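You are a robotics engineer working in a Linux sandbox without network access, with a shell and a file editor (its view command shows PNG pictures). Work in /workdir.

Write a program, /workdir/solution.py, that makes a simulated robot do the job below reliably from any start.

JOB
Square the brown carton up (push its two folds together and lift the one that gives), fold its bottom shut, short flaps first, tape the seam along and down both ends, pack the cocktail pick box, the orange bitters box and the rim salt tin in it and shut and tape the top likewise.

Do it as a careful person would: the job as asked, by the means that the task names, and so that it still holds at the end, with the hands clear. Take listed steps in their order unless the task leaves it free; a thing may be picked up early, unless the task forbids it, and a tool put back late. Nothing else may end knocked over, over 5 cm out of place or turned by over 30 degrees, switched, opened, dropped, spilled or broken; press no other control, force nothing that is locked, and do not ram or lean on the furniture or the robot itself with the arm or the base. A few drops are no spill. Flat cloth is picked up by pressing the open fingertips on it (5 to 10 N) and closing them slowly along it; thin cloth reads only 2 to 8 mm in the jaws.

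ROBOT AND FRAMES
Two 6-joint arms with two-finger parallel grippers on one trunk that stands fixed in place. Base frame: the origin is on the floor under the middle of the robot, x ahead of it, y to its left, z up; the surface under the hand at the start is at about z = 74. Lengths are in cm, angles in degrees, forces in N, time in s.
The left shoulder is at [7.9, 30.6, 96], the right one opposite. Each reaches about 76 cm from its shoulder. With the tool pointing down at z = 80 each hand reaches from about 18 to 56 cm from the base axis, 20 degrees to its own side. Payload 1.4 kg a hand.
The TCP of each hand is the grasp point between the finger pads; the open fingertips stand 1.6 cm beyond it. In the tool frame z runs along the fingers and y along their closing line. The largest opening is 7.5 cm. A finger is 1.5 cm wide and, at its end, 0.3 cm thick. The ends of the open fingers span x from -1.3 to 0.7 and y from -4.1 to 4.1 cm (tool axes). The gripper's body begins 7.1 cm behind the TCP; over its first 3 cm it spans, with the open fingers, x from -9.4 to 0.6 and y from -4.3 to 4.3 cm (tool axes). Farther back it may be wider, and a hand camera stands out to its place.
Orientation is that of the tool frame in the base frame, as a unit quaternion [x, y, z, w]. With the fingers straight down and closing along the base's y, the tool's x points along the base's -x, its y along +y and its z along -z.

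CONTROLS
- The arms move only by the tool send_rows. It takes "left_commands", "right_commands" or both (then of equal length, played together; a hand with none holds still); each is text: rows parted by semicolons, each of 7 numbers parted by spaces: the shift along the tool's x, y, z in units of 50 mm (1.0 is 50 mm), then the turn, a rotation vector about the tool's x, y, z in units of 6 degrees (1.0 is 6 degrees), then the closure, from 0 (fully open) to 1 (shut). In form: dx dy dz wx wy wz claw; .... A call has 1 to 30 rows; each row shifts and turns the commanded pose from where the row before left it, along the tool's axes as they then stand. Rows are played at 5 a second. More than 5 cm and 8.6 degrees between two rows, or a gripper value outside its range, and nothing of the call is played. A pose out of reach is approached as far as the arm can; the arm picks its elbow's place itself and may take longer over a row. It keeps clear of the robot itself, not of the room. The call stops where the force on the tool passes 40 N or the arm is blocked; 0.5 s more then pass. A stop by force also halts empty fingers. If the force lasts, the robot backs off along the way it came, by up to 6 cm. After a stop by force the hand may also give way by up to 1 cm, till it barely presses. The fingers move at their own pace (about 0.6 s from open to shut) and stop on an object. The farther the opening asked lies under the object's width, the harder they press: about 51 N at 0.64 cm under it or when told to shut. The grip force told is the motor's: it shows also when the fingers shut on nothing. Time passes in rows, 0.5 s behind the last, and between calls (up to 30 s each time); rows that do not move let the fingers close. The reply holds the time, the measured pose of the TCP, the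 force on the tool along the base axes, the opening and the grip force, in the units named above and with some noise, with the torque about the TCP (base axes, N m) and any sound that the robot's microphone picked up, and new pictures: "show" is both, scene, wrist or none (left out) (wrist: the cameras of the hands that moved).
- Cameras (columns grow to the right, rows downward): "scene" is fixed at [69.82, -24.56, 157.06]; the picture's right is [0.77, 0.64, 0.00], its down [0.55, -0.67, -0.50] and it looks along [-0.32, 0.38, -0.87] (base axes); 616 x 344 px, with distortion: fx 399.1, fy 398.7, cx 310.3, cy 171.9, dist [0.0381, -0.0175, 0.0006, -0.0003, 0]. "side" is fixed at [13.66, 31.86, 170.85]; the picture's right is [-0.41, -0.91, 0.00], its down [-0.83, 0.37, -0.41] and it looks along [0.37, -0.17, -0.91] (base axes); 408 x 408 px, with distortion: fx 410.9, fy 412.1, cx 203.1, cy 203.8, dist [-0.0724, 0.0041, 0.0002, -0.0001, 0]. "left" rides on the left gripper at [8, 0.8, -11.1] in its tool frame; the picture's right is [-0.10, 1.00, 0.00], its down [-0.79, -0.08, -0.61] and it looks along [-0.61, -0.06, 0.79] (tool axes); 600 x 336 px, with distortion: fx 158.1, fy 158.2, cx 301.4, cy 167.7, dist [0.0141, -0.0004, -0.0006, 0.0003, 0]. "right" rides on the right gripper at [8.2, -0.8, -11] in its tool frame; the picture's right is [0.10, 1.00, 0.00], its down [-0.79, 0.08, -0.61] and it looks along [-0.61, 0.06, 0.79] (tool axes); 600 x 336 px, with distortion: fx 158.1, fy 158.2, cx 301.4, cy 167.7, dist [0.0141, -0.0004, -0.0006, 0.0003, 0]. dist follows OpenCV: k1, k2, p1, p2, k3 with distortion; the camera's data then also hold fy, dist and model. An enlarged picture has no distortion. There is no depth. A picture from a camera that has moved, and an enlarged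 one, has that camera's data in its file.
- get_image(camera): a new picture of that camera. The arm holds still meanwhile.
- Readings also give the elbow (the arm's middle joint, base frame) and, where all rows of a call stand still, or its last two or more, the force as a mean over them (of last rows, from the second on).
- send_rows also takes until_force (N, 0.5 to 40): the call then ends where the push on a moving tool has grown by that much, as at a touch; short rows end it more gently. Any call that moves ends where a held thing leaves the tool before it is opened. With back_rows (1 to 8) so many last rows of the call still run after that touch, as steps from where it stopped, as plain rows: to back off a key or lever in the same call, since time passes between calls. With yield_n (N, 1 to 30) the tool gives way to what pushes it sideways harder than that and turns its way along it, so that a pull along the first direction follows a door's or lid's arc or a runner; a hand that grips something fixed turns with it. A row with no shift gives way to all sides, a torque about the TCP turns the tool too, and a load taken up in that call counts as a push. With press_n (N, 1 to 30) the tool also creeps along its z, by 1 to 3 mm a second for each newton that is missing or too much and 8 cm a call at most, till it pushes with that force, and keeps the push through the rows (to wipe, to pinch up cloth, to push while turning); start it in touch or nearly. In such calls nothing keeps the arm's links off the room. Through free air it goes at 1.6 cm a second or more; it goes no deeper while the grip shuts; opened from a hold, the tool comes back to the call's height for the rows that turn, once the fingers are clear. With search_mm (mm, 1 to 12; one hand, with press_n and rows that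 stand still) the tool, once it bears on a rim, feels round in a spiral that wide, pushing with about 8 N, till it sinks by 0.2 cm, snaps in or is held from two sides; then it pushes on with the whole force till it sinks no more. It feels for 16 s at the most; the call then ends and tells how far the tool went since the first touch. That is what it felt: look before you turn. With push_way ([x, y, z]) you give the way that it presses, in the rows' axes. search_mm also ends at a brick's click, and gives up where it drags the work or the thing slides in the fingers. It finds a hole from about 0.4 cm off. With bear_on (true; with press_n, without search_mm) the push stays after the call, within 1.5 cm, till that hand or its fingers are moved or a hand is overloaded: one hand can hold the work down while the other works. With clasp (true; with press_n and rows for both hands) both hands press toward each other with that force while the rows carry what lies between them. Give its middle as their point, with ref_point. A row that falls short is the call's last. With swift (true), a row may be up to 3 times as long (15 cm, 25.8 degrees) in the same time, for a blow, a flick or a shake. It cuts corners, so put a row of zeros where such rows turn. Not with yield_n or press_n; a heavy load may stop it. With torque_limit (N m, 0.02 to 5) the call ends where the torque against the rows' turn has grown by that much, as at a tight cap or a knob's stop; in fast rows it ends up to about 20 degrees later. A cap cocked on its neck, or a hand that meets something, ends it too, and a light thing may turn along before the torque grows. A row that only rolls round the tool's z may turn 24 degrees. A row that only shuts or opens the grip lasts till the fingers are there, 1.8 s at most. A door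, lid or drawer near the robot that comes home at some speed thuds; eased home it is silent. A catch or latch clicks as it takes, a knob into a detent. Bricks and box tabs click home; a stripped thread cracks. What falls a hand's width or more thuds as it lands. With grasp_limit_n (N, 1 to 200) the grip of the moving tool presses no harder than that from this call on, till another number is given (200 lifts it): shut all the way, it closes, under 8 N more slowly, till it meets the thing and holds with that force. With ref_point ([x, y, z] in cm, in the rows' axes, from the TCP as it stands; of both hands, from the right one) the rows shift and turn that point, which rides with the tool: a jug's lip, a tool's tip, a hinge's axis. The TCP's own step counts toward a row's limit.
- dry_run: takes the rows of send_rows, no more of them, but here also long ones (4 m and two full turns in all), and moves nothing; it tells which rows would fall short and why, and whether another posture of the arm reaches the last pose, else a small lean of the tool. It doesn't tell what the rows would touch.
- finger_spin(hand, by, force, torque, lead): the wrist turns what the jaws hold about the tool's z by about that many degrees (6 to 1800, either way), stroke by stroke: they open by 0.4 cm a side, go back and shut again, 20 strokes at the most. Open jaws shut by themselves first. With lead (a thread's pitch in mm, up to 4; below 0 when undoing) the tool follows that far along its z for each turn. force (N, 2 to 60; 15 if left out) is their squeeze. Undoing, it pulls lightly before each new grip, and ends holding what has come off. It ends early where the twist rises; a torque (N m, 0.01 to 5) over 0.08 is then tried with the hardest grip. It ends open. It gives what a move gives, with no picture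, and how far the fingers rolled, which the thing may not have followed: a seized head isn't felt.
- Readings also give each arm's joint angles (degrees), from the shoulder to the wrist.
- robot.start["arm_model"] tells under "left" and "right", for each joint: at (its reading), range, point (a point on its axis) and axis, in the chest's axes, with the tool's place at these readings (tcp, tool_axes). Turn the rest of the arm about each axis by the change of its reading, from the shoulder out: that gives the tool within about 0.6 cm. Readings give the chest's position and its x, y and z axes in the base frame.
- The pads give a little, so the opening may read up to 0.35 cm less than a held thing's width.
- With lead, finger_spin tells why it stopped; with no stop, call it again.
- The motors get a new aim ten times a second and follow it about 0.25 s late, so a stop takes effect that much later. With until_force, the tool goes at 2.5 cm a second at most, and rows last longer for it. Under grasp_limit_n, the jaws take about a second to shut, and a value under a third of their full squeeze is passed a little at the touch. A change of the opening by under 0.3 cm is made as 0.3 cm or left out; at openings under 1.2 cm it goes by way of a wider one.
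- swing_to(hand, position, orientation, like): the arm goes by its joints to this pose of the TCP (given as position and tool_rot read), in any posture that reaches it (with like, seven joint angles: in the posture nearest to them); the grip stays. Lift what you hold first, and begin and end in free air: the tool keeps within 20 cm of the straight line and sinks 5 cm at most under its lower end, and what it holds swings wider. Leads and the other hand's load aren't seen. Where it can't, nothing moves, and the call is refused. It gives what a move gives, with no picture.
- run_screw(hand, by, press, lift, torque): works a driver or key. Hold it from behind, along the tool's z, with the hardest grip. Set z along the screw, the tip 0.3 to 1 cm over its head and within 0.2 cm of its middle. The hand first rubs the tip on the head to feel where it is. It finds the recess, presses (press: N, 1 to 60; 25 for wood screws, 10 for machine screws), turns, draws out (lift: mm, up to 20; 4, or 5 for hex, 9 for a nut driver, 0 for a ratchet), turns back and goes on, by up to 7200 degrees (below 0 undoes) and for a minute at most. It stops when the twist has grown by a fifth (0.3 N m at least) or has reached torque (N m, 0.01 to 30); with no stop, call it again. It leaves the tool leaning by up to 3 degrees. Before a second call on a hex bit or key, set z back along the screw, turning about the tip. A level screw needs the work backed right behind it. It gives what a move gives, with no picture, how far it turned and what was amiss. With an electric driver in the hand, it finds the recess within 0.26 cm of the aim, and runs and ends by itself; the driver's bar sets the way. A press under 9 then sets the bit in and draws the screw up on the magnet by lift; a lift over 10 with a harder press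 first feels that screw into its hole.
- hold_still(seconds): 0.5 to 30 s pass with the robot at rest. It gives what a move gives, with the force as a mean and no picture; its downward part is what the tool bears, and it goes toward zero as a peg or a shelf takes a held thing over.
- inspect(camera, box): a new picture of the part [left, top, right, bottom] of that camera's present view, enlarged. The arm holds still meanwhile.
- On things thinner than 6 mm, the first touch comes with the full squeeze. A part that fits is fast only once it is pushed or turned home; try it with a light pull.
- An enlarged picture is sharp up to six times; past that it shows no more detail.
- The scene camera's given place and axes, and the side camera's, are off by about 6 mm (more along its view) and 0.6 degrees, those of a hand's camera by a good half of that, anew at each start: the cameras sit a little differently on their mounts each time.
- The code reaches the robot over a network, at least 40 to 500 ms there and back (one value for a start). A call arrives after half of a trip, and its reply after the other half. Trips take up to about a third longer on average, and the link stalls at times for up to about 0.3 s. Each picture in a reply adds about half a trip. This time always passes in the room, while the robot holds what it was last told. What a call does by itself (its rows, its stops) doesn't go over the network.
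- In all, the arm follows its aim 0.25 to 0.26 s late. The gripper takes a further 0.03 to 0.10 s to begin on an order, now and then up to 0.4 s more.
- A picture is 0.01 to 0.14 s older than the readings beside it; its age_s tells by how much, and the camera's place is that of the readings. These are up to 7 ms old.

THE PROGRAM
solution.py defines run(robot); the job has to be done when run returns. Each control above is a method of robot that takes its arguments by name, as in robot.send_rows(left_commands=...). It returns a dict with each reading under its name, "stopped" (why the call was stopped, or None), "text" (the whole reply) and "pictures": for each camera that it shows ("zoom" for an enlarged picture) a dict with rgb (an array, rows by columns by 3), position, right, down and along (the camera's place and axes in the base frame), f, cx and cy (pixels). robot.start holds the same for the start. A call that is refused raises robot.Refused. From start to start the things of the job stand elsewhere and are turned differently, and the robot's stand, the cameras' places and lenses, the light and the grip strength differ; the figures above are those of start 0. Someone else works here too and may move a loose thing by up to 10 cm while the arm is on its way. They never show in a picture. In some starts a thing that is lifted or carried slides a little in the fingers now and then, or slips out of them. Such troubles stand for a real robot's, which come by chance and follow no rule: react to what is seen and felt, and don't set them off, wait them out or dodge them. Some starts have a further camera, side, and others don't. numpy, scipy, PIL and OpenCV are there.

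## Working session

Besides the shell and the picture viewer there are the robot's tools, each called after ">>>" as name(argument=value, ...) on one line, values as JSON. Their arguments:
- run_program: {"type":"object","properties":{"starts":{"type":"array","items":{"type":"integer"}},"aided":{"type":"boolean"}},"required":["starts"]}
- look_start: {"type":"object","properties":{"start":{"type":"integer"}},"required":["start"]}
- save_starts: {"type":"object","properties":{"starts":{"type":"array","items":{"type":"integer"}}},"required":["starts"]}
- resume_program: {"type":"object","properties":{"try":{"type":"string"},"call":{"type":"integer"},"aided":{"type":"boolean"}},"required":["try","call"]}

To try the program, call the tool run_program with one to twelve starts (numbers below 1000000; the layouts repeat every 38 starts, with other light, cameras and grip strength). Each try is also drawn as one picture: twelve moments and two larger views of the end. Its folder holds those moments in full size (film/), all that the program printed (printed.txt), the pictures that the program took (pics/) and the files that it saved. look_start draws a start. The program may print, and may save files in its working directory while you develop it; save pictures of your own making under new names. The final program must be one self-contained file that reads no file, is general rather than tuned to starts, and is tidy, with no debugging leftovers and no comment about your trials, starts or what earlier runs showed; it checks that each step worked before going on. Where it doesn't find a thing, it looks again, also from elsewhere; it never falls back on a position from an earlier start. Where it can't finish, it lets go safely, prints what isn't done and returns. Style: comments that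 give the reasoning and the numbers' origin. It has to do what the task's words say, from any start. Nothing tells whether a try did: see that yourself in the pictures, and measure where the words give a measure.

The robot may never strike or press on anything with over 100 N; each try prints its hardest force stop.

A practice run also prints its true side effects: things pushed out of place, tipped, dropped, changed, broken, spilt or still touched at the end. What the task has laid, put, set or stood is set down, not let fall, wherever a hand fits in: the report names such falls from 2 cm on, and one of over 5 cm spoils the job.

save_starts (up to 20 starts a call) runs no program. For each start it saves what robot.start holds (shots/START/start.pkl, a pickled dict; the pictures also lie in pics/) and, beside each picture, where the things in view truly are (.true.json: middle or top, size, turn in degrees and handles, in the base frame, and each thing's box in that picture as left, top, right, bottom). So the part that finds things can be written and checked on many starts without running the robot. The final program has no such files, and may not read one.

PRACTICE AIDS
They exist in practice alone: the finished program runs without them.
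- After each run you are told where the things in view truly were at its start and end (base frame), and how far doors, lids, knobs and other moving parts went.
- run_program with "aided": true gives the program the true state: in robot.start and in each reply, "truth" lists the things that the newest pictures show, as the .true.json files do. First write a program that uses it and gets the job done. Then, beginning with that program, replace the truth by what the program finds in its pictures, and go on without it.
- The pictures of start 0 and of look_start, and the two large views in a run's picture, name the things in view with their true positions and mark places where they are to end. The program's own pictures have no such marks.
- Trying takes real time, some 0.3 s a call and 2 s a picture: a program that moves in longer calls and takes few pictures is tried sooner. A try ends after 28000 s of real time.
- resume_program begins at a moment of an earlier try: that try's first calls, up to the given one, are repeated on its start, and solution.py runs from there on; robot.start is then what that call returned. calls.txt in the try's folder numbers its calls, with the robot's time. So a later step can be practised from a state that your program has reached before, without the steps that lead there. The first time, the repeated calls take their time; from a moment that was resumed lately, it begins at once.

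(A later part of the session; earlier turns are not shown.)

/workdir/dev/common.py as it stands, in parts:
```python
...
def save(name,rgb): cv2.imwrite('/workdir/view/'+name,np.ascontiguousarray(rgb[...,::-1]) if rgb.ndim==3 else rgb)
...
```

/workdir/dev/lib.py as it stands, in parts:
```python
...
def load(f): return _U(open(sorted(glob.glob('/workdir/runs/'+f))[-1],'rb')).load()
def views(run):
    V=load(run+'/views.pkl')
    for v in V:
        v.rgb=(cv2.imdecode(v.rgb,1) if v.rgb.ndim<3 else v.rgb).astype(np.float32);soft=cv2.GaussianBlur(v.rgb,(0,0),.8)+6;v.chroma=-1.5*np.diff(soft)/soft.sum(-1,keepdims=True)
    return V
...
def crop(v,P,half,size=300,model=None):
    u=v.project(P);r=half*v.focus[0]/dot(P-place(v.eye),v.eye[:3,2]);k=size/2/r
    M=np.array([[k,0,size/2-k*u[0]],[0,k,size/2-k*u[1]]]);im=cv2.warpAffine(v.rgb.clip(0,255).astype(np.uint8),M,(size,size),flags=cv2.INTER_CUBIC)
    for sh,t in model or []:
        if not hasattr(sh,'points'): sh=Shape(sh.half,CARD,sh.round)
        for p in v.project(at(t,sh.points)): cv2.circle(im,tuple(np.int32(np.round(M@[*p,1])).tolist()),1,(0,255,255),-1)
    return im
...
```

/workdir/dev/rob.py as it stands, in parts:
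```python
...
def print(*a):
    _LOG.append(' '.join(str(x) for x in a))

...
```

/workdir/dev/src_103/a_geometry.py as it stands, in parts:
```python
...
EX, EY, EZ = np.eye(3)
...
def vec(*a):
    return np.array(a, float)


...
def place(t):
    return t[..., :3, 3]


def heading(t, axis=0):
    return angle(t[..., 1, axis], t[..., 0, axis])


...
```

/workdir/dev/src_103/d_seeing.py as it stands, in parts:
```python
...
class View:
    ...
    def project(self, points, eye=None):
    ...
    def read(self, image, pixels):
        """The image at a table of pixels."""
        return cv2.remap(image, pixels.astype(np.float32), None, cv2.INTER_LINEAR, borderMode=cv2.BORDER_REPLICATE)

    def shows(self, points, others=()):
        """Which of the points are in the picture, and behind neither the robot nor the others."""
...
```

>>> run_program(starts=[415,422,425], aided=true)

```text
start 415: the program ran to its end; ended at 284 s after 157 calls; force stops 0; side effects: gift board was pushed out of place; picture: runs/105_start415/film.png
truly, at the start (base frame, cm): brown carton middle [26.2, -18.0, 74.2], turned -125.0 degrees; cocktail pick box middle [44.6, 3.4, 76.0], turned 16.0 degrees; brown carton inside top [22.5, -15.4, 81.8], turned -125.0 degrees; orange bitters box middle [42.1, 12.1, 76.9], turned 16.0 degrees; rim salt tin middle [47.2, -5.5, 76.8], turned 16.0 degrees; brown carton left top flap middle [34.8, -20.4, 74.8], turned to 0.0 degrees (shut 90.0, open 0.0); brown carton front top flap middle [33.4, -23.1, 74.2], turned to 0.0 degrees (shut 90.0, open 0.0); brown carton left wall middle [27.9, -15.5, 74.8], turned to 2.0 degrees (shut 90.0, open 0.0); brown carton back top flap middle [24.8, -35.3, 75.1], turned to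 0.0 degrees (shut 90.0, open 0.0); brown carton left bottom flap middle [21.0, -10.6, 74.8], turned to 0.0 degrees (shut 90.0, open 0.0); brown carton back wall middle [17.5, -30.2, 75.1], turned to 178.0 degrees (shut 90.0, open 0.0); gift board middle [44.8, 3.0, 74.4], turned 16.0 degrees; brown carton front bottom flap middle [18.9, -12.8, 74.2], turned to 0.0 degrees (shut 90.0, open 0.0); brown carton right top flap middle [22.7, -37.6, 74.4], turned to -0.0 degrees (shut 90.0, open 0.0); brown carton back bottom flap middle [10.3, -25.1, 75.1], turned to 0.0 degrees (shut 90.0, open 0.0); carton leaflet middle [52.1, -49.1, 87.3], turned -140.0 degrees
truly, at the end (base frame, cm): brown carton middle [30.5, -11.7, 74.2], turned -91.0 degrees; cocktail pick box middle [48.2, 7.0, 76.0], turned 33.0 degrees; orange bitters box middle [43.2, 14.5, 76.9], turned 33.0 degrees; rim salt tin middle [53.3, -0.8, 76.8], turned 33.0 degrees; brown carton back bottom flap middle [21.7, -11.5, 89.5], turned to -0.0 degrees (shut 90.0, open 0.0); brown carton back wall middle [30.5, -11.6, 89.5], turned to 89.9 degrees (shut 90.0, open 0.0); brown carton back top flap middle [39.4, -11.8, 89.5], turned to 0.0 degrees (shut 90.0, open 0.0); brown carton right bottom flap middle [21.8, -22.2, 81.9], turned to 0.0 degrees (shut 90.0, open 0.0); brown carton right wall middle [30.3, -22.3, 81.9], turned to 90.1 degrees (shut 90.0, open 0.0); brown carton left bottom flap middle [22.3, -0.8, 81.9], turned to -0.0 degrees (shut 90.0, open 0.0); brown carton right top flap middle [38.8, -22.5, 81.9], turned to 0.0 degrees (shut 90.0, open 0.0); brown carton left wall middle [30.8, -1.0, 81.9], turned to 90.1 degrees (shut 90.0, open 0.0); brown carton left top flap middle [39.3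, -1.1, 81.9], turned to -0.0 degrees (shut 90.0, open 0.0); brown carton front bottom flap middle [21.7, -11.5, 74.2], turned to 0.1 degrees (shut 90.0, open 0.0); brown carton front top flap middle [39.4, -11.9, 74.2], turned to 0.2 degrees (shut 90.0, open 0.0); gift board middle [48.5, 6.6, 74.4], turned 33.0 degrees
truly, parts that move: brown carton left top flap turns from 90 (shut) to 0 (open) degrees: 0 at the start, 0 to 0 on the way, -0 at the end; brown carton front top flap turns from 90 (shut) to 0 (open) degrees: 0 at the start, 0 to 0.2 on the way, 0.2 at the end; brown carton left wall turns from 90 (shut) to 0 (open) degrees: 2 at the start, 2 to 135 on the way, 90.1 at the end; brown carton back top flap turns from 90 (shut) to 0 (open) degrees: 0 at the start, 0 to 0 on the way, 0 at the end; brown carton left bottom flap turns from 90 (shut) to 0 (open) degrees: 0 at the start, 0 to 0 on the way, -0 at the end; brown carton back wall turns from 90 (shut) to 0 (open) degrees: 178 at the start, 45 to 178 on the way, 89.9 at the end; brown carton front bottom flap turns from 90 (shut) to 0 (open) degrees: 0 at the start, 0 to 0.2 on the way, 0.1 at the end; brown carton right top flap turns from 90 (shut) to 0 (open) degrees: -0 at the start, -0 to -0 on the way, 0 at the end

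start 422: the program ran to its end; ended at 499 s after 261 calls; force stops 0; side effects: none; picture: runs/105_start422/film.png
truly, at the start (base frame, cm): brown carton middle [36.4, 1.4, 74.2], turned -86.0 degrees; cocktail pick box middle [50.9, 31.5, 76.0], turned 161.0 degrees; brown carton inside top [32.0, 1.0, 81.8], turned -86.0 degrees; orange bitters box middle [48.0, 23.0, 76.9], turned 161.0 degrees; rim salt tin middle [54.0, 40.3, 76.8], turned 161.0 degrees; brown carton front bottom flap middle [27.5, 0.7, 74.2], turned to 0.0 degrees (shut 90.0, open 0.0); brown carton back bottom flap middle [28.6, -14.2, 75.1], turned to 0.0 degrees (shut 90.0, open 0.0); brown carton left bottom flap middle [27.7, 3.8, 74.8], turned to 0.0 degrees (shut 90.0, open 0.0); brown carton back wall middle [37.5, -13.6, 75.1], turned to 178.0 degrees (shut 90.0, open 0.0); brown carton left wall middle [36.2, 4.4, 74.8], turned to 2.0 degrees (shut 90.0, open 0.0); brown carton right bottom flap middle [29.2, -17.2, 74.4], turned to -0.0 degrees (shut 90.0, open 0.0); brown carton right wall middle [37.7, -16.6, 74.4], turned to 2.0 degrees (shut 90.0, open 0.0); brown carton front top flap middle [45.3, 2.0, 74.2], turned to 0.0 degrees (shut 90.0, open 0.0); brown carton left top flap middle [44.7, 5.0, 74.8], turned to 0.0 degrees (shut 90.0, open 0.0); brown carton back top flap middle [46.3, -13.0, 75.1], turned to 0.0 degrees (shut 90.0, open 0.0); brown carton right top flap middle [46.1, -16.0, 74.4], turned to -0.0 degrees (shut 90.0, open 0.0)
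truly, at the end (base frame, cm): brown carton middle [30.6, -1.4, 86.6], turned -73.0 degrees; cocktail pick box middle [50.9, 31.5, 76.0], turned 161.0 degrees; brown carton inside top [37.9, 0.8, 91.1], turned -73.0 degrees; orange bitters box middle [48.0, 23.0, 76.9], turned 161.0 degrees; rim salt tin middle [54.0, 40.3, 76.8], turned 161.0 degrees; brown carton front bottom flap middle [33.5, -0.6, 94.0], turned to 52.7 degrees (shut 90.0, open 0.0); brown carton right bottom flap middle [40.2, -6.0, 91.1], turned to 92.9 degrees (shut 90.0, open 0.0); brown carton right wall middle [41.2, -9.7, 86.6], turned to 87.4 degrees (shut 90.0, open 0.0); brown carton back bottom flap middle [42.6, 1.5, 94.0], turned to 52.6 degrees (shut 90.0, open 0.0); brown carton left bottom flap middle [35.9, 7.0, 91.2], turned to 92.5 degrees (shut 90.0, open 0.0); brown carton left wall middle [35.0, 10.7, 86.6], turned to 87.4 degrees (shut 90.0, open 0.0); brown carton front top flap middle [30.6, -1.4, 77.8], turned to -0.4 degrees (shut 90.0, open 0.0); brown carton right top flap middle [41.1, -9.7, 78.2], turned to 0.0 degrees (shut 90.0, open 0.0); brown carton back wall middle [45.5, 2.4, 86.6], turned to 92.6 degrees (shut 90.0, open 0.0); brown carton left top flap middle [35.0, 10.7, 78.2], turned to 0.0 degrees (shut 90.0, open 0.0); brown carton back top flap middle [45.4, 2.4, 77.8], turned to 2.1 degrees (shut 90.0, open 0.0)
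truly, parts that move: brown carton front bottom flap turns from 90 (shut) to 0 (open) degrees: 0 at the start, 0 to 90.4 on the way, 52.7 at the end; brown carton back bottom flap turns from 90 (shut) to 0 (open) degrees: 0 at the start, 0 to 90.4 on the way, 52.6 at the end; brown carton left bottom flap turns from 90 (shut) to 0 (open) degrees: 0 at the start, 0 to 154.5 on the way, 92.5 at the end; brown carton back wall turns from 90 (shut) to 0 (open) degrees: 178 at the start, 45 to 178 on the way, 92.6 at the end; brown carton left wall turns from 90 (shut) to 0 (open) degrees: 2 at the start, 2 to 135 on the way, 87.4 at the end; brown carton right bottom flap turns from 90 (shut) to 0 (open) degrees: -0 at the start, -0 to 154.6 on the way, 92.9 at the end; brown carton right wall turns from 90 (shut) to 0 (open) degrees: 2 at the start, 2 to 135 on the way, 87.4 at the end; brown carton front top flap turns from 90 (shut) to 0 (open) degrees: 0 at the start, -0.9 to 2.5 on the way, -0.4 at the end

start 425: the program ran to its end; ended at 561 s after 257 calls; force stops 0; side effects: none; picture: runs/105_start425/film.png
truly, at the start (base frame, cm): brown carton middle [41.3, 7.4, 74.2], turned -50.0 degrees; cocktail pick box middle [38.1, 35.5, 76.0], turned 94.0 degrees; brown carton inside top [37.8, 4.5, 81.8], turned -50.0 degrees; orange bitters box middle [29.1, 35.0, 76.9], turned 94.0 degrees; rim salt tin middle [47.4, 36.1, 76.8], turned 94.0 degrees; brown carton left bottom flap middle [32.8, 4.2, 74.8], turned to 0.0 degrees (shut 90.0, open 0.0); gift board middle [38.6, 35.6, 74.4], turned 94.0 degrees; brown carton front bottom flap middle [34.5, 1.7, 74.2], turned to 0.0 degrees (shut 90.0, open 0.0); brown carton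 left wall middle [39.3, 9.7, 74.8], turned to 2.0 degrees (shut 90.0, open 0.0); brown carton back bottom flap middle [44.1, -9.8, 75.1], turned to 0.0 degrees (shut 90.0, open 0.0); brown carton left top flap middle [45.9, 15.1, 74.8], turned to 0.0 degrees (shut 90.0, open 0.0); brown carton front top flap middle [48.1, 13.1, 74.2], turned to 0.0 degrees (shut 90.0, open 0.0); brown carton back wall middle [50.9, -4.1, 75.1], turned to 178.0 degrees (shut 90.0, open 0.0); brown carton back top flap middle [57.7, 1.5, 75.1], turned to 0.0 degrees (shut 90.0, open 0.0); red tape gun middle [43.4, -33.6, 77.8], turned 2.0 degrees; tape gun board middle [43.9, -33.9, 74.4], turned -88.0 degrees
truly, at the end (base frame, cm): brown carton middle [31.9, 13.1, 86.6], turned -126.0 degrees; cocktail pick box middle [38.1, 35.5, 76.0], turned 94.0 degrees; brown carton inside top [38.1, 8.6, 91.1], turned -126.0 degrees; orange bitters box middle [29.1, 35.0, 76.9], turned 94.0 degrees; rim salt tin middle [47.4, 36.1, 76.8], turned 94.0 degrees; brown carton front bottom flap middle [34.3, 11.3, 94.0], turned to 52.7 degrees (shut 90.0, open 0.0); brown carton right bottom flap middle [34.1, 3.0, 91.3], turned to 91.0 degrees (shut 90.0, open 0.0); brown carton left bottom flap middle [42.1, 14.1, 91.1], turned to 93.4 degrees (shut 90.0, open 0.0); brown carton back bottom flap middle [41.8, 5.8, 94.0], turned to 52.7 degrees (shut 90.0, open 0.0); brown carton right wall middle [31.8, -0.1, 86.6], turned to 89.8 degrees (shut 90.0, open 0.0); brown carton left wall middle [44.3, 17.2, 86.6], turned to 89.8 degrees (shut 90.0, open 0.0); brown carton front top flap middle [31.9, 13.0, 77.8], turned to 1.3 degrees (shut 90.0, open 0.0); brown carton back wall middle [44.3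, 4.1, 86.6], turned to 90.2 degrees (shut 90.0, open 0.0); brown carton right top flap middle [31.8, -0.1, 78.2], turned to -0.0 degrees (shut 90.0, open 0.0); brown carton left top flap middle [44.3, 17.2, 78.2], turned to 0.0 degrees (shut 90.0, open 0.0); brown carton back top flap middle [44.2, 4.1, 77.8], turned to 0.8 degrees (shut 90.0, open 0.0)
truly, parts that move: brown carton left bottom flap turns from 90 (shut) to 0 (open) degrees: 0 at the start, 0 to 155.6 on the way, 93.4 at the end; brown carton front bottom flap turns from 90 (shut) to 0 (open) degrees: 0 at the start, -12.1 to 90.4 on the way, 52.7 at the end; brown carton left wall turns from 90 (shut) to 0 (open) degrees: 2 at the start, 2 to 135 on the way, 89.8 at the end; brown carton back bottom flap turns from 90 (shut) to 0 (open) degrees: 0 at the start, 0 to 90.4 on the way, 52.7 at the end; brown carton left top flap turns from 90 (shut) to 0 (open) degrees: 0 at the start, 0 to 0 on the way, 0 at the end; brown carton front top flap turns from 90 (shut) to 0 (open) degrees: 0 at the start, 0 to 2.5 on the way, 1.3 at the end; brown carton back wall turns from 90 (shut) to 0 (open) degrees: 178 at the start, 45 to 178 on the way, 90.2 at the end; brown carton back top flap turns from 90 (shut) to 0 (open) degrees: 0 at the start, 0 to 3.8 on the way, 0.8 at the end
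```

```bash
cd /workdir/dev; ./A 105_start422 0 70 200 | head; ./A 105_start425 70 200 170 | head -50; ./A 105_start415 60 120 170 | head; cat lib.py | head -40; sed -n 100,226p ../src/h_survey.py
```

```text
0 == s0 find the things 0s cpu 1
6 flat [37. -6. 74] 8.00 4
63 cocktail pick box 0.52
63 rim salt tin 0.09
63 orange bitters box 0.45
63 tape gun 0.72
82 felt left -0.13 [-3.1 4.5 7.7]
82 felt right -0.35 [-6.1 -2.4 6.7]
88 opened 35 0.94 [0.2 -0.5 -0.3 -1. 0.2 -2.5 5.] |C 41.7 7.4 74.6 y -51.0 t 2 W 40 b 0 0 0 0 t 0 0 0 0
93 opened 70 0.82 [0.7 -1.1 -0.1 -2.3 0.2 -3.3 9.4] |C 41.9 7.0 74.8 y -53.0 t 4 W 80 b 0 0 0 0 t 0 0 0 0
96 |C 43.6 5.6 81.3 y -51.0 t 43 W 135 b 0 0 0 0 t 0 0 0 0
102 look [1.6 8.6 8.6 8.6 5.2 5.1 1.1 1.1] [-3.6 5.1] 91.53 0.4 |C 42.6 6.6 74.2 y -50.0 t 0 W 91 b 0 0 0 0 t 0 0 0 0
102 == s2 fold its bottom shut 66s cpu 15
102 carry it 1.00
109 |C 41.9 7.4 74.3 y -50.0 t 0 W 82 b 0 0 0 0 t 0 0 0 0
111 |C 39.3 10.3 74.2 y -55.0 t 0 W 76 b 0 0 0 0 t 0 0 0 0
117 look [0. 6.5 2. 4.5 1.1 0.5 0.5 -0.5] [-2.1 2.1] 76.23 0.4 |C 39.3 10.3 74.2 y -55.0 t 0 W 76 b 0 0 0 0 t 0 0 0 0
117 carry it 0.92
124 |C 39.4 10.4 74.2 y -55.0 t 0 W 76 b 0 0 0 0 t 0 0 0 0
126 |C 31.0 4.8 87.4 y -56.0 t 79 W 76 b 0 0 0 0 t 0 0 0 0
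132 look [7.2 -0.5 -0.5 0.6 -0.5 -0.5 -0.5 -0.5] [-0.1 -0.1] 75.69 0.4 |C 32.9 5.7 86.6 y -55.0 t 90 W 76 b 0 0 0 0 t 0 0 1 0
132 fold it 0.72
155 |C 30.6 5.2 86.6 y -60.0 t 90 W 85 b 156 0 -2 0 t 0 0 1 1
160 look [7.7 8.4 7.6 7.5 8.4 7.6] [-2.9 -0.] 87.48 [97.9] 0.3 |C 30.4 5.4 86.6 y -62.0 t 90 W 87 b 101 0 -2 0 t 0 0 1 1
160 position -1 0.69 [38. 9] 58 118
160 carry it 1.00
168 |C 30.5 5.4 86.8 y -62.0 t 90 W 87 b 100 0 -2 0 t 0 0 1 1
170 |C 31.3 13.4 89.3 y -121.0 t 98 W 87 b 100 0 -2 0 t 0 0 1 1
176 look [8.2 1.6] [0. 0.1] 87.68 0.3 |C 31.4 13.2 86.6 y -121.0 t 90 W 87 b 100 0 -2 0 t 0 0 1 1
176 fold it 0.69
200 |C 31.1 12.8 86.8 y -122.0 t 90 W 88 b 94 151 -2 0 t 0 0 1 1
65 cocktail pick box 0.77
65 rim salt tin 0.56
65 orange bitters box 0.59
65 tape gun 0.76
65 DONE 97s
65 == s1 square the carton up 0s cpu 11
65 slide -1 0.20 [21.8 -23.9 81.8] False
82 board [3.7 3.7 0.] 17.18 
82 slide -1 0.69 [21.8 -23.9 81.8] [30.5 -20. 81.8] 31.19999999999999
82 slide it 0.49
import glob as _g,os,sys,time
os.environ['OMP_NUM_THREADS']='1';os.environ['OPENBLAS_NUM_THREADS']='1'
from common import truth,start,save,grid,loadpic,ortho,pickle,json,glob
for _f in sorted(_g.glob('/workdir/src/*.py')): exec(compile(open(_f).read(),_f,'exec'))
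np.set_printoptions(precision=2,suppress=True,linewidth=200)
class Fake:
    def __init__(s,n): s.start=start(n)
FLAT=moved(LYING,carton_model(2))
def trueposes(T):
    P={};T=dict(T)
    if 'red tape gun' in T: T['tape gun']=T['red tape gun']
    if 'brown carton back wall' in T:
        c=T['brown carton back wall'];a=c['axis'];yaw=T['brown carton']['yaw']+90 if 'brown carton' in T else angle(-a[1],-a[0])
        P[CARTON]=shift(*c['centre'][:2],74)@rz(yaw)@shift(0,7.5,0)
    for k in MODELS:
        if k in T: P[k]=pose(T[k]['centre'])@rz(T[k]['yaw']+90*(k=='tape gun board'))
    return P
def show(v,model,others=(),sc=1.5,reach=.4):
    im=cv2.resize(v.rgb.clip(0,255).astype(np.uint8),None,fx=sc,fy=sc,interpolation=cv2.INTER_CUBIC)
    o=Outline(v,model,others);a=o.pixels.copy();o.match(reach)
    for p,q,f,s in zip(a,o.pixels,o.found,o.scale):
        ok=f and norm(p-q)/s<.2
        cv2.circle(im,tuple(np.int32((p+.5)*sc).tolist()),1,(0,255,0) if ok else (255,0,255),-1)
    return im
class _U(pickle.Unpickler):
    def persistent_load(s,k): return globals().get(k)
def load(f): return _U(open(sorted(glob.glob('/workdir/runs/'+f))[-1],'rb')).load()
def views(run):
    V=load(run+'/views.pkl')
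    for v in V:
        v.rgb=(cv2.imdecode(v.rgb,1) if v.rgb.ndim<3 else v.rgb).astype(np.float32);soft=cv2.GaussianBlur(v.rgb,(0,0),.8)+6;v.chroma=-1.5*np.diff(soft)/soft.sum(-1,keepdims=True)
    return V
def note(*a): print(*a)
def sv(n):
    D,poses,faults,seats,T,E=pickle.load(open(f'/tmp/sv{n}.pkl','rb'));V=[]
    for d in D: v=View.__new__(View);v.__dict__.update(d);v.stance={h:s[::2] for h,s in v.stance.items()};V.append(v)
    b=Bench(Rig(Fake(n%38)));b.rig.recalibrate({h:np.delete(f,12) for h,f in faults.items()},seats);b.poses=poses;b.models[CARTON]=FLAT
    return b,V,T,E
def crop(v,P,half,size=300,model=None):
    u=v.project(P);r=half*v.focus[0]/dot(P-place(v.eye),v.eye[:3,2]);k=size/2/r


def top_view(views, points):
    """The median colour that the views show at the points (0 where none does), and how many do."""
    seen = np.array([view.shows(points) for view in views])
    colours = np.sort([view.read(view.rgb, view.project(points)) for view in views] * seen[..., None], 0)
    count = seen.sum(0)
    return np.take_along_axis(colours, -1 - count[None, ..., None] // 2, 0)[0] + 5, count


def find_room(bench, views, free):
    """Find the two walls of the table's corner and the leaflet. Returns the direction toward the back wall."""
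    points = ground((40, 0), 85, TABLE)
    top, count = top_view(views, points)
    near = gaps(points, bench.solids())
    grey = np.median(top[(near > 1.5) & (near < 5) & (count > 2)], 0)
    shades = np.where(count[..., None] > 1, top / grey, np.nan)
    paint = (shades[..., 2] / shades[..., 1]).clip(1.08, 1.25)
    rise = np.nan_to_num(np.stack(np.gradient(paint), -1))

    def wall(direction):
        """The line, beyond what is known to be free, at which the table gives way to blue paint."""
        way = vec(cos(direction), sin(direction), 0)
        nearest = int((free @ way).max())
        sums = np.bincount(np.maximum(np.int32(points @ way + .5) - nearest, 0).ravel(), (rise @ way[:2]).ravel(), 2)[1:]
        return sums.max(), nearest + 1 + sums.argmax()

    lines, ahead = [wall(direction) for direction in range(360)], int(heading(bench.poses[CARTON]))
    back = max(range(ahead - 55, ahead + 56), key=lambda direction: lines[direction][0] + lines[direction + 90][0])
    bench.walls = [beyond(direction, lines[direction][1]) for direction in (back, back + 90)]

    # The leaflet's foot is a white bar, 44 cm long, with grey table before it and at both its ends.
    white = np.nan_to_num(shades.min(-1) - 1).clip(0, .6)
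    possible = (gaps(points, bench.walls) > 10) & (at(rz(-back), points - place(bench.poses[CARTON]))[..., 0] > 10)
    best = []
    for turn in range(back - 50, back + 51, 2):
        x, y, _ = at(rz(-turn), ground((0, 0), 28, 0)).transpose(2, 0, 1)
        bar = (np.abs(x - 1.5) < 1.5) & (np.abs(y) < 22)
        rim = (np.abs(x + 1) < 2.5) & (np.abs(y) < 27) & ((x < -.5) | (np.abs(y) > 23))
        scores = possible * cv2.filter2D(white, -1, bar / bar.sum() - rim / rim.sum())
        best.append((scores.max(), turn, points.reshape(-1, 3)[scores.argmax()]))
    _, turn, foot = max(best)
    bench.poses[LEAFLET] = pose(foot) @ rz(turn) @ shift(-1, 0, 0)  # its lowest strip lies in shadow
    return back


def find_things(bench, views):
    """Add those of the gun, the goods and their boards that show in the views.

    Returns the likeliest places of those that do not show well enough.
    """
    middle, missing = place(bench.poses[CARTON]), {}
    for name in (PICKS, SALT, BITTERS, TAPE_GUN):
        if name not in bench.poses:
            t, share = find(MODELS[name], views, middle + (BOARD + RESTS[name]) * EZ, 62, TURNS[name], bench.solids())
            note(name, share)
            if share > .3:
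                bench.poses[name] = t
            else:
                missing[name] = place(t)
    for name, load in ((GUN_BOARD, TAPE_GUN), (GIFT_BOARD, PICKS)):
        if not missing:
            near = vec(*place(bench.poses[load])[:2], TABLE + BOARD / 2)
            bench.poses[name], _ = find(MODELS[name], views, near, 12, range(0, 180, 8), bench.solids())
    return missing


def find_flat(bench):
    """Roughly where two views agree that the flat carton lies, and the fixed cameras' views."""
    rig, views = bench.rig, []
    for turns in ((0, 0), (0, 50), (-45, -10)):  # an arm may hide it
        rig.move({hand: [PARKED + (turn, 0, 0, 0, 0, 0)] for hand, turn in zip(HANDS, turns)}, 22)
        views += pictures(bench)
        rig.move({hand: [PARKED] for hand in HANDS}, 22)
        for flat in guesses(FLAT, views, vec(35, 0, TABLE), 45, range(-80, 81, 8), count=2):
            confirmed = sum(bool(aligned(view, flat)) for view in views)
            note('flat', place(flat), heading(flat), confirmed)
            views = [view.settle(rig.arms, rig.seats) for view in views]
            if confirmed > 1:
                return flat, [view for view in views if view.camera in rig.seats]
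    raise Trouble("the flat carton is not found")


def survey(bench):
    """Find everything, and learn from the pictures how far the arms are from where they are read."""
    rig = bench.rig
    free = [bench.body(hand).balls(q) for hand in HANDS for q in (rig.aim[hand], PARKED)]
    flat, views = find_flat(bench)
    bench.poses, bench.models[CARTON] = {CARTON: flat}, FLAT
    # Until the room is known, the arms stay high over ground that is known to be free.
    free = np.concatenate(free + [edge_points(moved(flat, FLAT)), list(itertools.product((-6, 14), (-41, 41), [0]))])
    bench.walls = [beyond(a, (free @ (cos(a), sin(a), 0)).max() + 7) for a in range(0, 360, 20)]
    bench.walls += moved(shift(0, 0, 7), TABLE_TOP)
    middle = place(flat)
    views += [view for hand in HANDS for view in tour(bench, hand, middle, 10)]
    outlines = [outline for outline in (aligned(view, flat) for view in views) if outline]
    for hand in 2 * HANDS:
        if sum(outline.view.camera == hand for outline in outlines) < 5:
            views += (more := tour(bench, hand, middle, 6))
            outlines += [outline for outline in (aligned(view, flat) for view in more) if outline]
    if min(sum(outline.view.camera == hand for outline in outlines) for hand in HANDS) < 3:
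        raise Trouble("the flat carton is not found")
    adjust(bench, outlines, [CARTON], (3, 1, .3))
    refine(bench, views, (1.5, 1, .4))

    back = find_room(bench, views, free)
    room, front = rz(back), at(rz(-back), edge_points(bench.solids()))[:, 0].min()
    # In the side wall, from 30 cm before the table, is a door, which needs 17 cm of room.
    side_wall = at(inv(room) @ bench.walls[1][1], -50 * EX)[1]
    walls = bench.walls + [(Shape((50, 17, 100)), room @ shift(front - 32 - 50, side_wall, 100))]
    bench.walls = walls + moved(shift(0, 0, 10), TABLE_TOP)
    missing = {}
    for aside, deeper in ((33, 3), (45, 10), (25, 20)):
        count = len(views)
        for target in [middle + at(room, (deeper, side * aside, 0)) for side in (1, -1)] + list(missing.values()):
            views += tour(bench, LEFT if at(inv(room), target - middle)[1] > 0 else RIGHT, target, 3)
        missing = find_things(bench, views[:22:3] + views[count:])
        if not missing:
            break
    else:
        raise Trouble("not found: " + ", ".join(missing))
    refine(bench, views, (.8, .4, .3))
    # The table reaches at least as far as what lies on it. Past the job's things, others may lie.
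    lying = at(inv(room), edge_points(bench.solids(TAPE_GUN)))
    bench.off_table = [beyond(back + 180, -lying[:, 0].min())]
    bench.walls = walls + [(Shape((200, 50, 6)), room @ shift(0, lying[:, 1].min() - 62, TABLE + 6))]
    set_carton(bench, bench.poses[CARTON] @ LYING)
```

```bash
cd /workdir/dev; ./A 105_start422 0 110 200 | sed -n 7,14p; sed -n 40,60p lib.py; sed -n 1,99p ../src/h_survey.py; sed -n '/^def fit/,$p' ../src/d_seeing.py; cat > t100.py <<'E'
from lib import *
b=load('105_start422/end.pkl');calls,T=pickle.load(open('/workdir/runs/105_start422/calls.pkl','rb'))
for k,t in b.poses.items(): print(k,place(t),heading(t),T.get(k,{}).get('centre'),T.get(k,{}).get('yaw'))
E
python3 t100.py
```

```text
86 rim salt tin 0.45
86 DONE 132s
86 == s1 square the carton up 0s cpu 15
86 square it up 0.95
99 felt left -0.15 [-1.4 3.9 7.3]
99 felt right -0.01 [-4.9 -5.2 10.3]
105 opened 35 0.91 [0.4 -0.4 0.1 -0.6 -0.4 -0.5 4.9] |C 36.4 1.1 74.5 y -87.0 t 1 W 40 b 0 0 0 0 t 0 0 0 0
110 opened 70 0.91 [0.7 -0.8 0.2 -1.2 -0.3 -1. 5.] |C 36.3 0.7 74.8 y -87.0 t 1 W 75 b 0 0 - 0 t 0 0 0 0
    u=v.project(P);r=half*v.focus[0]/dot(P-place(v.eye),v.eye[:3,2]);k=size/2/r
    M=np.array([[k,0,size/2-k*u[0]],[0,k,size/2-k*u[1]]]);im=cv2.warpAffine(v.rgb.clip(0,255).astype(np.uint8),M,(size,size),flags=cv2.INTER_CUBIC)
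    for sh,t in model or []:
        if not hasattr(sh,'points'): sh=Shape(sh.half,CARD,sh.round)
        for p in v.project(at(t,sh.points)): cv2.circle(im,tuple(np.int32(np.round(M@[*p,1])).tolist()),1,(0,255,255),-1)
    return im
ALL=sorted(int(f[14:-4]) for f in glob.glob("/workdir/dev/b[0-9]*.pkl"))
def bench(n):
    P,W,O,F=pickle.load(open(f'/workdir/dev/b{n}.pkl','rb'));b=Bench(Rig(Fake(n)));b.rig.recalibrate(F,b.rig.seats)
    P[CARTON]=P[CARTON]@shift(0,-7.5,0);b.poses=P;b.models[CARTON]=FLAT;b.walls=[(Shape(h),t) for h,t in W];b.off_table=[(Shape(h),t) for h,t in O];b.rig.aim={h:PARKED for h in HANDS}
    return b
class Dummy:
    def hold_still(s,**k): pass
def dry(n):
    """bench whose moves only update the aims"""
    global look
    b=bench(n);r=b.rig;r.robot=Dummy();set_carton(b,b.poses[CARTON]@LYING)
    def move(paths,speed=8,loads=None,widths=None,rest=1,**o):
        for h,q in paths.items(): r.aim[h]=np.array(q)[-1];r.width[h]=float(np.ravel((widths or {}).get(h,r.width[h]))[-1])
    r.move=move;r.opening=lambda h:r.width[h];r.posture=lambda h:r.aim[h]
    G=globals();G['look']=lambda *a,**k:None;G['locate']=G['feel_gun']=G['look'];G['holds']=lambda *a:True


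# ---------------------------------------------------------------- the survey

CAMERA = shift(8, 0, -11) @ ry(-37.5) @ rz(90)  # a hand's camera in the tool's frame


def lookouts(bench, hand, middle, count, side=EZ, slant=50):
    """Postures, as unlike each other as may be, in which the hand's camera looks at the middle from that side."""
    rig = bench.rig
    q = bench.random.uniform(LOW + 12, HIGH - 12, (200000, 6))
    q[:, 0] = angle(*(middle - MOUNT[hand])[1::-1]) + q[:, 0] / 3
    eyes = rig.arms[hand].tool(q) @ CAMERA
    x, y, z = at(inv(eyes), middle).T
    # The fingers fill the lower half of the picture.
    aimed = (np.abs(x) < .7 * z) & (np.abs(y + .45 * z) < .22 * z) & (z > 23) & (z < 45)
    sights = place(eyes) - middle
    q = q[aimed & (unit(sights) @ side > cos(slant)) & (gaps(middle + sights / 4, TRUNK) > 3)]
    q = q[bench.room(hand)(q).min(1) > 3.5]
    chosen = list(q[:1])
    while len(chosen) < min(count, len(q)):
        chosen.append(q[norm((q[:, None] - chosen) / q.std(0)).min(1).argmax()])
    return chosen


def tour(bench, hand, middle, count):
    views, postures = [], lookouts(bench, hand, middle, count)
    while postures:
        bench.go(hand, postures.pop(norm(postures - bench.rig.aim[hand]).argmin()))
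        views.append(bench.rig.view(hand))
    bench.go(hand, PARKED)
    return views


def aligned(view, flat):
    """The flat carton's outline in a view whose camera may be several degrees off; None if it does not show."""
    seeming, _ = find(FLAT, [view], place(flat), 8, heading(flat) + np.arange(-12, 13, 6))
    view.eye = flat @ inv(seeming) @ view.eye
    view.balls = at(flat @ inv(seeming), view.balls)
    model = moved(flat, FLAT)
    for reach in (1.5, .8, .4, .3):
        outline = Outline(view, model).match(reach)
        x = solve(lambda x: outline.misses(model, view.eye @ nudge(x)), np.zeros(6), (2, 2, 2, 4, 4, 4), reach / 2)
        view.balls = at(view.eye @ nudge(x) @ inv(view.eye), view.balls)
        view.eye = view.eye @ nudge(x)
    agreed = (np.abs(outline.misses(model)) < .2).sum()
    return outline if agreed > max(50, .65 * len(outline.part)) else None


def adjust(bench, outlines, names, scales):
    """Fit the arms' faults, the fixed cameras' seats and the named things' places to the outlines."""
    rig, poses = bench.rig, [bench.poses[name] for name in names]
    cameras = list(HANDS) + list(rig.seats)
    x = [rig.arms[hand].faults - FAULTS for hand in HANDS] + list(rig.seats.values()) + [np.zeros(3 * len(names))]
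    cuts = np.cumsum([len(part) for part in x])[:-1]
    spread = np.concatenate(2 * [FAULT_SPREADS] + len(rig.seats) * [(.6, .6, 1, .6, .6, .6)] + len(names) * [(3, 3, 10)])

    @functools.cache
    def model(slides):
        return [part for name, t, slide in zip(names, poses, np.reshape(slides, (-1, 3)))
                for part in moved(slid(t, slide), bench.models[name])]

    @functools.cache
    def seen_by(camera, faults, slides):
        mine = [outline for outline in outlines if outline.view.camera == camera]
        if not mine:
            return []
        told = np.array([outline.view.told for outline in mine])
        if camera in HANDS:
            read = np.array([outline.view.stance[camera][0] for outline in mine])
            eyes = hand_eye(Arm(camera, FAULTS + faults), read, told)
        else:
            eyes = told @ nudge(faults)
        return np.concatenate([outline.misses(model(slides), eye) for outline, eye in zip(mine, eyes)])

    def misses(x):
        *faults, slides = map(tuple, np.split(x, cuts))
        return np.concatenate([seen_by(camera, mine, slides) for camera, mine in zip(cameras, faults)])

    x = np.concatenate(x)
    for scale in scales:
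        x = solve(misses, x, spread, scale, noise=.7)  # neighbouring points err alike, so each counts for little
    left, right, *seats, slides = np.split(x, cuts)
    rig.recalibrate({LEFT: FAULTS + left, RIGHT: FAULTS + right}, dict(zip(rig.seats, seats)))
    bench.poses.update({name: slid(t, slide) for name, t, slide in zip(names, poses, slides.reshape(-1, 3))})


def refine(bench, views, reaches):
    names = [name for name in bench.poses if name != LEAFLET]
    for reach in reaches:
        model, others = bench.solids(LEAFLET), bench.solids(*names)
        outlines = [Outline(view.settle(bench.rig.arms, bench.rig.seats), model, others).match(reach) for view in views]
        adjust(bench, outlines, names, [reach / 2])
    for view in views:
        view.settle(bench.rig.arms, bench.rig.seats)


def edge_points(model):
    return np.concatenate([at(t, shape.points) for shape, t in model if shape.colour])
def fit(build, spread, views, others=(), reaches=(1.5, .8, .4, .3)):
    """The parameters x for which the model build(x) matches the views.

    Also returns the share and the number of the outline's points that agree to 2 mm.
    """
    x = np.zeros(len(spread))
    for reach in reaches:
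        outlines = [Outline(view, build(x), others).match(reach) for view in views]

        def misses(x):
            model = build(x)
            return np.concatenate([outline.misses(model) for outline in outlines])

        x = solve(misses, x, spread, reach / 2)
    agreed = int((np.abs(misses(x)) < .2).sum())
    return x, agreed / max(1, sum(len(outline.part) for outline in outlines)), agreed


def ground(middle, radius, height):
    """A square table of points, 1 cm apart, at one height."""
    steps = np.arange(-radius, radius + 1.)
    return np.stack(np.broadcast_arrays(middle[0] + steps[:, None], middle[1] + steps, height), -1)


def chart(views, points, colour, others=()):
    """How much of the colour the views show at the points, on average; a little where none sees."""
    total, count = .1, .3
    for view in views:
        seen = view.shows(points, others)
        total, count = total + seen * likeness(view.read(view.chroma, view.project(points)), colour), count + seen
    return total / count


def guesses(model, views, middle, radius, turns, others=(), count=4):
    """Poses around the middle at which level slices through a model have its colours, and the rim has not."""
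    size = int(max(norm(at(t, shape.points)[:, :2]).max() for shape, t in model if shape.colour)) + 4
    slices = {(shape.colour, round(at(t, shape.points)[:, 2].max())): at(t, shape.points)[:, 2].max()
              for shape, t in model if shape.colour}
    scores = 0
    for (colour, _), height in slices.items():
        found = chart(views, ground(middle, radius + size, middle[2] + height), colour, others)
        alike = [part for part in model if part[0].colour == colour]
        layer = []
        for turn in turns:
            distance = gaps(ground((0, 0), size, height), moved(rz(turn), alike))
            inside, rim = distance < .5, (distance > 1.2) & (distance < 3.2)
            stencil = inside / inside.sum() - rim / rim.sum()
            layer.append(cv2.filter2D(found, -1, stencil * np.sqrt(inside.sum()))[size:-size, size:-size])
        scores = scores + np.array(layer)
    poses = []
    for _ in range(count):
        k, i, j = np.unravel_index(scores.argmax(), scores.shape)
        poses.append(pose(middle + vec(i - radius, j - radius, 0)) @ rz(turns[k]))
        scores[np.abs(wrap(np.array(turns) - turns[k])) < 25, max(i - 3, 0):i + 4, max(j - 3, 0):j + 4] = -np.inf
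    return poses


def slid(t, x):
    """The pose t, shifted by x[:2] and turned by x[2] on the table."""
    return pose(place(t) + (x[0], x[1], 0), rz(x[2])[:3, :3] @ t[:3, :3])


def find(model, views, middle, radius, turns, others=()):
    """The best pose for a thing that lies somewhere around the middle, and the share of its outline that agrees."""
    results = []
    for guess in guesses(model, views, middle, radius, turns, others):
        x, share, count = fit(lambda x: moved(slid(guess, x), model), (2, 2, 10), views, others)
        results.append((count / (count / max(share, .01) + 15), slid(guess, x)))
        if results[-1][0] > .7:
            break
    return max(results, key=first)[::-1]
carton [38.45  0.22 86.71] 16.475970009085064 None None
leaflet [ 69.04 -13.29  74.  ] 17.000000000000004 None None
cocktail pick box [15.62 42.51 76.  ] 89.51538629832622 [50.9, 31.5, 76.0] 161.0
orange bitters box [48.66 22.83 76.9 ] -18.008619942797637 [48.0, 23.0, 76.9] 161.0
tape gun [ 39.56 -42.72  77.8 ] -1.1438128898466255 None None
rim salt tin [54.78 40.2  76.8 ] 5.8140419702435215 [54.0, 40.3, 76.8] 161.0
tape gun board [ 39.49 -43.25  74.45] -1.9709549684496572 [39.3, -42.7, 74.4] -91.0
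gift board [ 4.67 44.07 74.45] 64.0 [51.1, 32.0, 74.4] 161.0
```

```bash
cd /workdir/dev; sed -n '1,/^def fit/p' ../src/d_seeing.py | sed -n 1,100p; cat > t101.py <<'E'
from lib import *
b=load('105_start422/cp_s1_*');V=[v for v in views('105_start422') if v.call<=63]
use=V[:22:3]+V[-6:]
rows=[]
for P in (vec(15.62,42.51,76),vec(50.9,31.5,76)):
    r=[crop(v,P,16,150) for v in use if v.shows(P[None])[0]][:8]
    print([(v.camera,v.call) for v in use if v.shows(P[None])[0]], [v.read(v.chroma,v.project(P[None]+1.1*EZ))[0] for v in use if v.shows(P[None])[0]])
    rows.append(np.hstack(r+[np.zeros((150,150,3),np.uint8)]*(8-len(r))))
from PIL import Image
Image.fromarray(np.vstack(rows)).save('/workdir/view/p.png')
E
python3 t101.py
```

```text
# ---------------------------------------------------------------- seeing

class View:
    """A picture, the camera's pose as told and as found (eye), and how the robot stood."""

    def __init__(self, camera, picture, stance):
        self.camera, self.stance = camera, stance
        self.rgb = np.array(picture["rgb"], np.float32)
        # Where the red is burnt out, it is restored as for brown: as far over green as that is over blue.
        red, green, blue = self.rgb.transpose(2, 0, 1)
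        red += np.clip((red - 240) / 10, 0, 1) * np.maximum(2 * green - blue - red, 0)
        soft = cv2.GaussianBlur(self.rgb, (0, 0), .8) + 6
        self.chroma = -1.5 * np.diff(soft) / soft.sum(-1, keepdims=True)
        axes = np.column_stack([picture[k] for k in ("right", "down", "along")])
        self.eye = self.told = pose(picture["position"], Rotation.from_matrix(axes).as_matrix())
        self.focus = vec(picture["f"], picture.get("fy", picture["f"]))
        self.centre = vec(picture["cx"], picture["cy"]) - .5  # counted from the first pixel's middle
        self.lens = picture.get("dist", [0] * 5)
        self.balls = self.radii = None

    def settle(self, arms, seats):
        """Place the camera and the robot's balls by a calibration."""
        if self.camera in HANDS:
            self.eye = hand_eye(arms[self.camera], self.stance[self.camera][0], self.told)
        else:
            self.eye = self.told @ nudge(seats[self.camera])
        balls = np.concatenate([Body(arms[hand], width).balls(read + arms[hand].misreading(read))
                                for hand, (read, width) in self.stance.items()])
        radii = np.tile(RADII, 2)
        away = norm(balls - place(self.eye)) > radii + 2.5  # the rest is this very camera's housing
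        self.balls, self.radii = balls[away], radii[away] + .3
        return self

    def project(self, points, eye=None):
        eye = self.eye if eye is None else eye
        local = (points - place(eye)) @ eye[:3, :3]
        depth = np.maximum(local[..., 2], .25 * norm(local[..., :2]) + 1e-6)  # behind: off the picture
        x, y = local[..., 0] / depth, local[..., 1] / depth
        k1, k2, p1, p2, k3 = self.lens
        r = np.minimum(x * x + y * y, 1.3 * dot(self.centre, self.centre) / self.focus[0] ** 2)
        scale = 1 + r * (k1 + r * (k2 + r * k3)) + 2 * (p1 * y + p2 * x)
        return self.centre + self.focus * np.stack([x * scale + p2 * r, y * scale + p1 * r], -1)

    def read(self, image, pixels):
        """The image at a table of pixels."""
        return cv2.remap(image, pixels.astype(np.float32), None, cv2.INTER_LINEAR, borderMode=cv2.BORDER_REPLICATE)

    def shows(self, points, others=()):
        """Which of the points are in the picture, and behind neither the robot nor the others."""
        pixels, eye = self.project(points), place(self.eye)
        seen = ((pixels > 3) & (pixels < vec(*self.rgb.shape[1::-1]) - 4)).all(-1)
        rays, balls = points[seen] - eye, self.balls - eye
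        along = (unit(rays) @ balls.T).astype(np.float32)
        hidden = ((along > np.sqrt(dot(balls, balls) - self.radii ** 2)) & (along < norm(rays)[:, None])).any(1)
        seen[seen] = ~hidden & (first_hit(eye, rays, TRUNK + list(others)) > 1)
        return seen


def hand_eye(arm, read, told):
    """Where a hand's camera truly is when the motors read so and it is told to be there."""
    return arm.tool(read + arm.misreading(read)) @ inv(Arm(arm.hand).tool(read)) @ told @ arm.camera_seat


def first_hit(eye, rays, model):
    nearest = np.full(len(rays), np.inf)
    for shape, t in model:
        nearest = np.minimum(nearest, shape.hit((eye - place(t)) @ t[:3, :3], rays @ t[:3, :3]))
    return nearest


def likeness(chroma, colour):
    """1 at the colour, falling to 0 at 65 % of its distance from grey."""
    colour = np.asarray(colour)
    return np.clip(2 - norm(chroma - colour) / (.325 * norm(colour)), 0, 1)


class Outline:
    """Points on the edges at which a view should show a model against another colour."""

    def __init__(self, view, model, others=()):
        self.view, eye, rows = view, place(view.eye), []
        for i, (shape, t) in enumerate(model):
            if shape.colour is None:
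                continue
            sight = unit((eye - place(t)) @ t[:3, :3] - shape.points)
            rim = dot(sight, shape.face_a) * dot(sight, shape.face_b) < 0
            local, out = shape.points[rim], unit(np.cross(sight, shape.ways)[rim])
            out *= np.sign(dot(out, (shape.face_a + shape.face_b)[rim]))[:, None]
            rows.append(np.column_stack([np.full(len(local), i), local, at(t, local), out @ t[:3, :3].T,
                                         shape.ways[rim] @ t[:3, :3].T, np.tile(shape.colour, (len(local), 1))]))
        rows = np.concatenate(rows)
        points, out = rows[:, 4:7], rows[:, 7:10]
        solids = list(model) + list(others)
        keep = view.shows(points + .05 * out, solids)
        for colour in {shape.colour for shape, _ in model} - {None}:
            alike = [(shape, t) for shape, t in solids if shape.colour == colour]
            mine = keep & (rows[:, 13:] == colour).all(1)
            for step in (.2, .8):Traceback (most recent call last):
  File "/workdir/dev/t101.py", line 7, in <module>
    print([(v.camera,v.call) for v in use if v.shows(P[None])[0]], [v.read(v.chroma,v.project(P[None]+1.1*EZ))[0] for v in use if v.shows(P[None])[0]])
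                                                                    ~~~~~~^^^^^^^^^^^^^^^^^^^^^^^^^^^^^^^^^^^^
  File "/workdir/src/d_seeing.py", line 48, in read
    return cv2.remap(image, pixels.astype(np.float32), None, cv2.INTER_LINEAR, borderMode=cv2.BORDER_REPLICATE)
           ~~~~~~~~~^^^^^^^^^^^^^^^^^^^^^^^^^^^^^^^^^^^^^^^^^^^^^^^^^^^^^^^^^^^^^^^^^^^^^^^^^^^^^^^^^^^^^^^^^^^
cv2.error: OpenCV(4.12.0) /io/opencv/modules/imgproc/src/imgwarp.cpp:1821: error: (-215:Assertion failed) ((map1.type() == CV_32FC2 || map1.type() == CV_16SC2) && map2.empty()) || (map1.type() == CV_32FC1 && map2.type() == CV_32FC1) in function 'remap'
```

View /workdir/view/p.png

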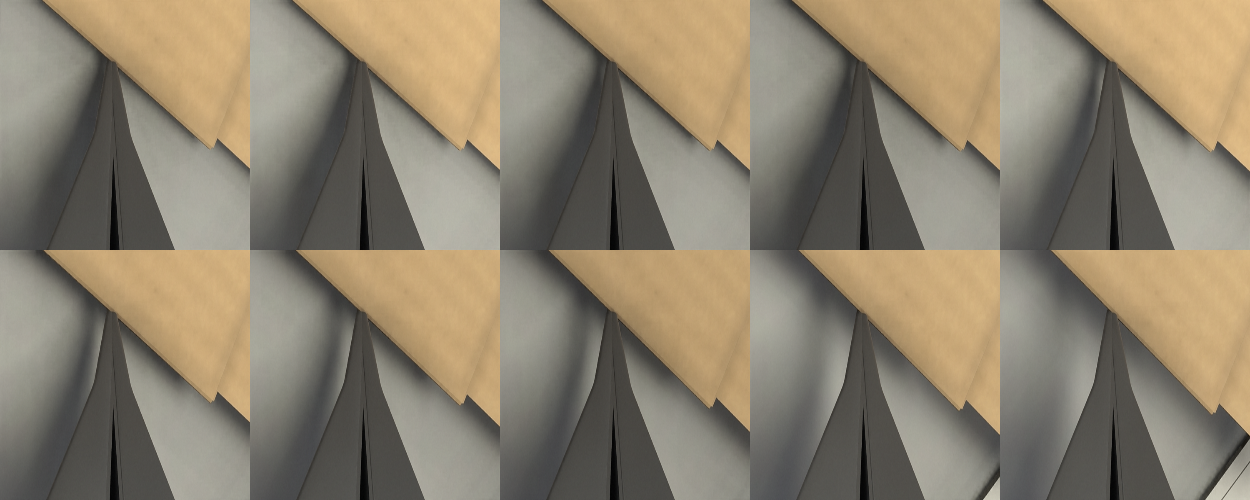

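```bash
cd /workdir/dev; sed -i 's/v.project(P\[None\]+1.1\*EZ))\[0\]/v.project(P[None,None]+1.1*EZ))[0,0]/' t101.py; python3 t101.py
```

```text
[('scene', 2), ('left', 18), ('right', 37), ('right', 62)] [array([-0.06, -0.17], dtype=float32), array([-0.04, -0.05], dtype=float32), array([-0.01, -0.1 ], dtype=float32), array([-0.01, -0.08], dtype=float32)]
[('scene', 2), ('right', 5), ('right', 31), ('right', 43), ('left', 50), ('left', 52), ('left', 54)] [array([-0.03, -0.08], dtype=float32), array([0.29, 0.23], dtype=float32), array([0.25, 0.19], dtype=float32), array([0.33, 0.23], dtype=float32), array([-0.11, -0.23], dtype=float32), array([-0.03, -0.06], dtype=float32), array([-0.11, -0.21], dtype=float32)]
```

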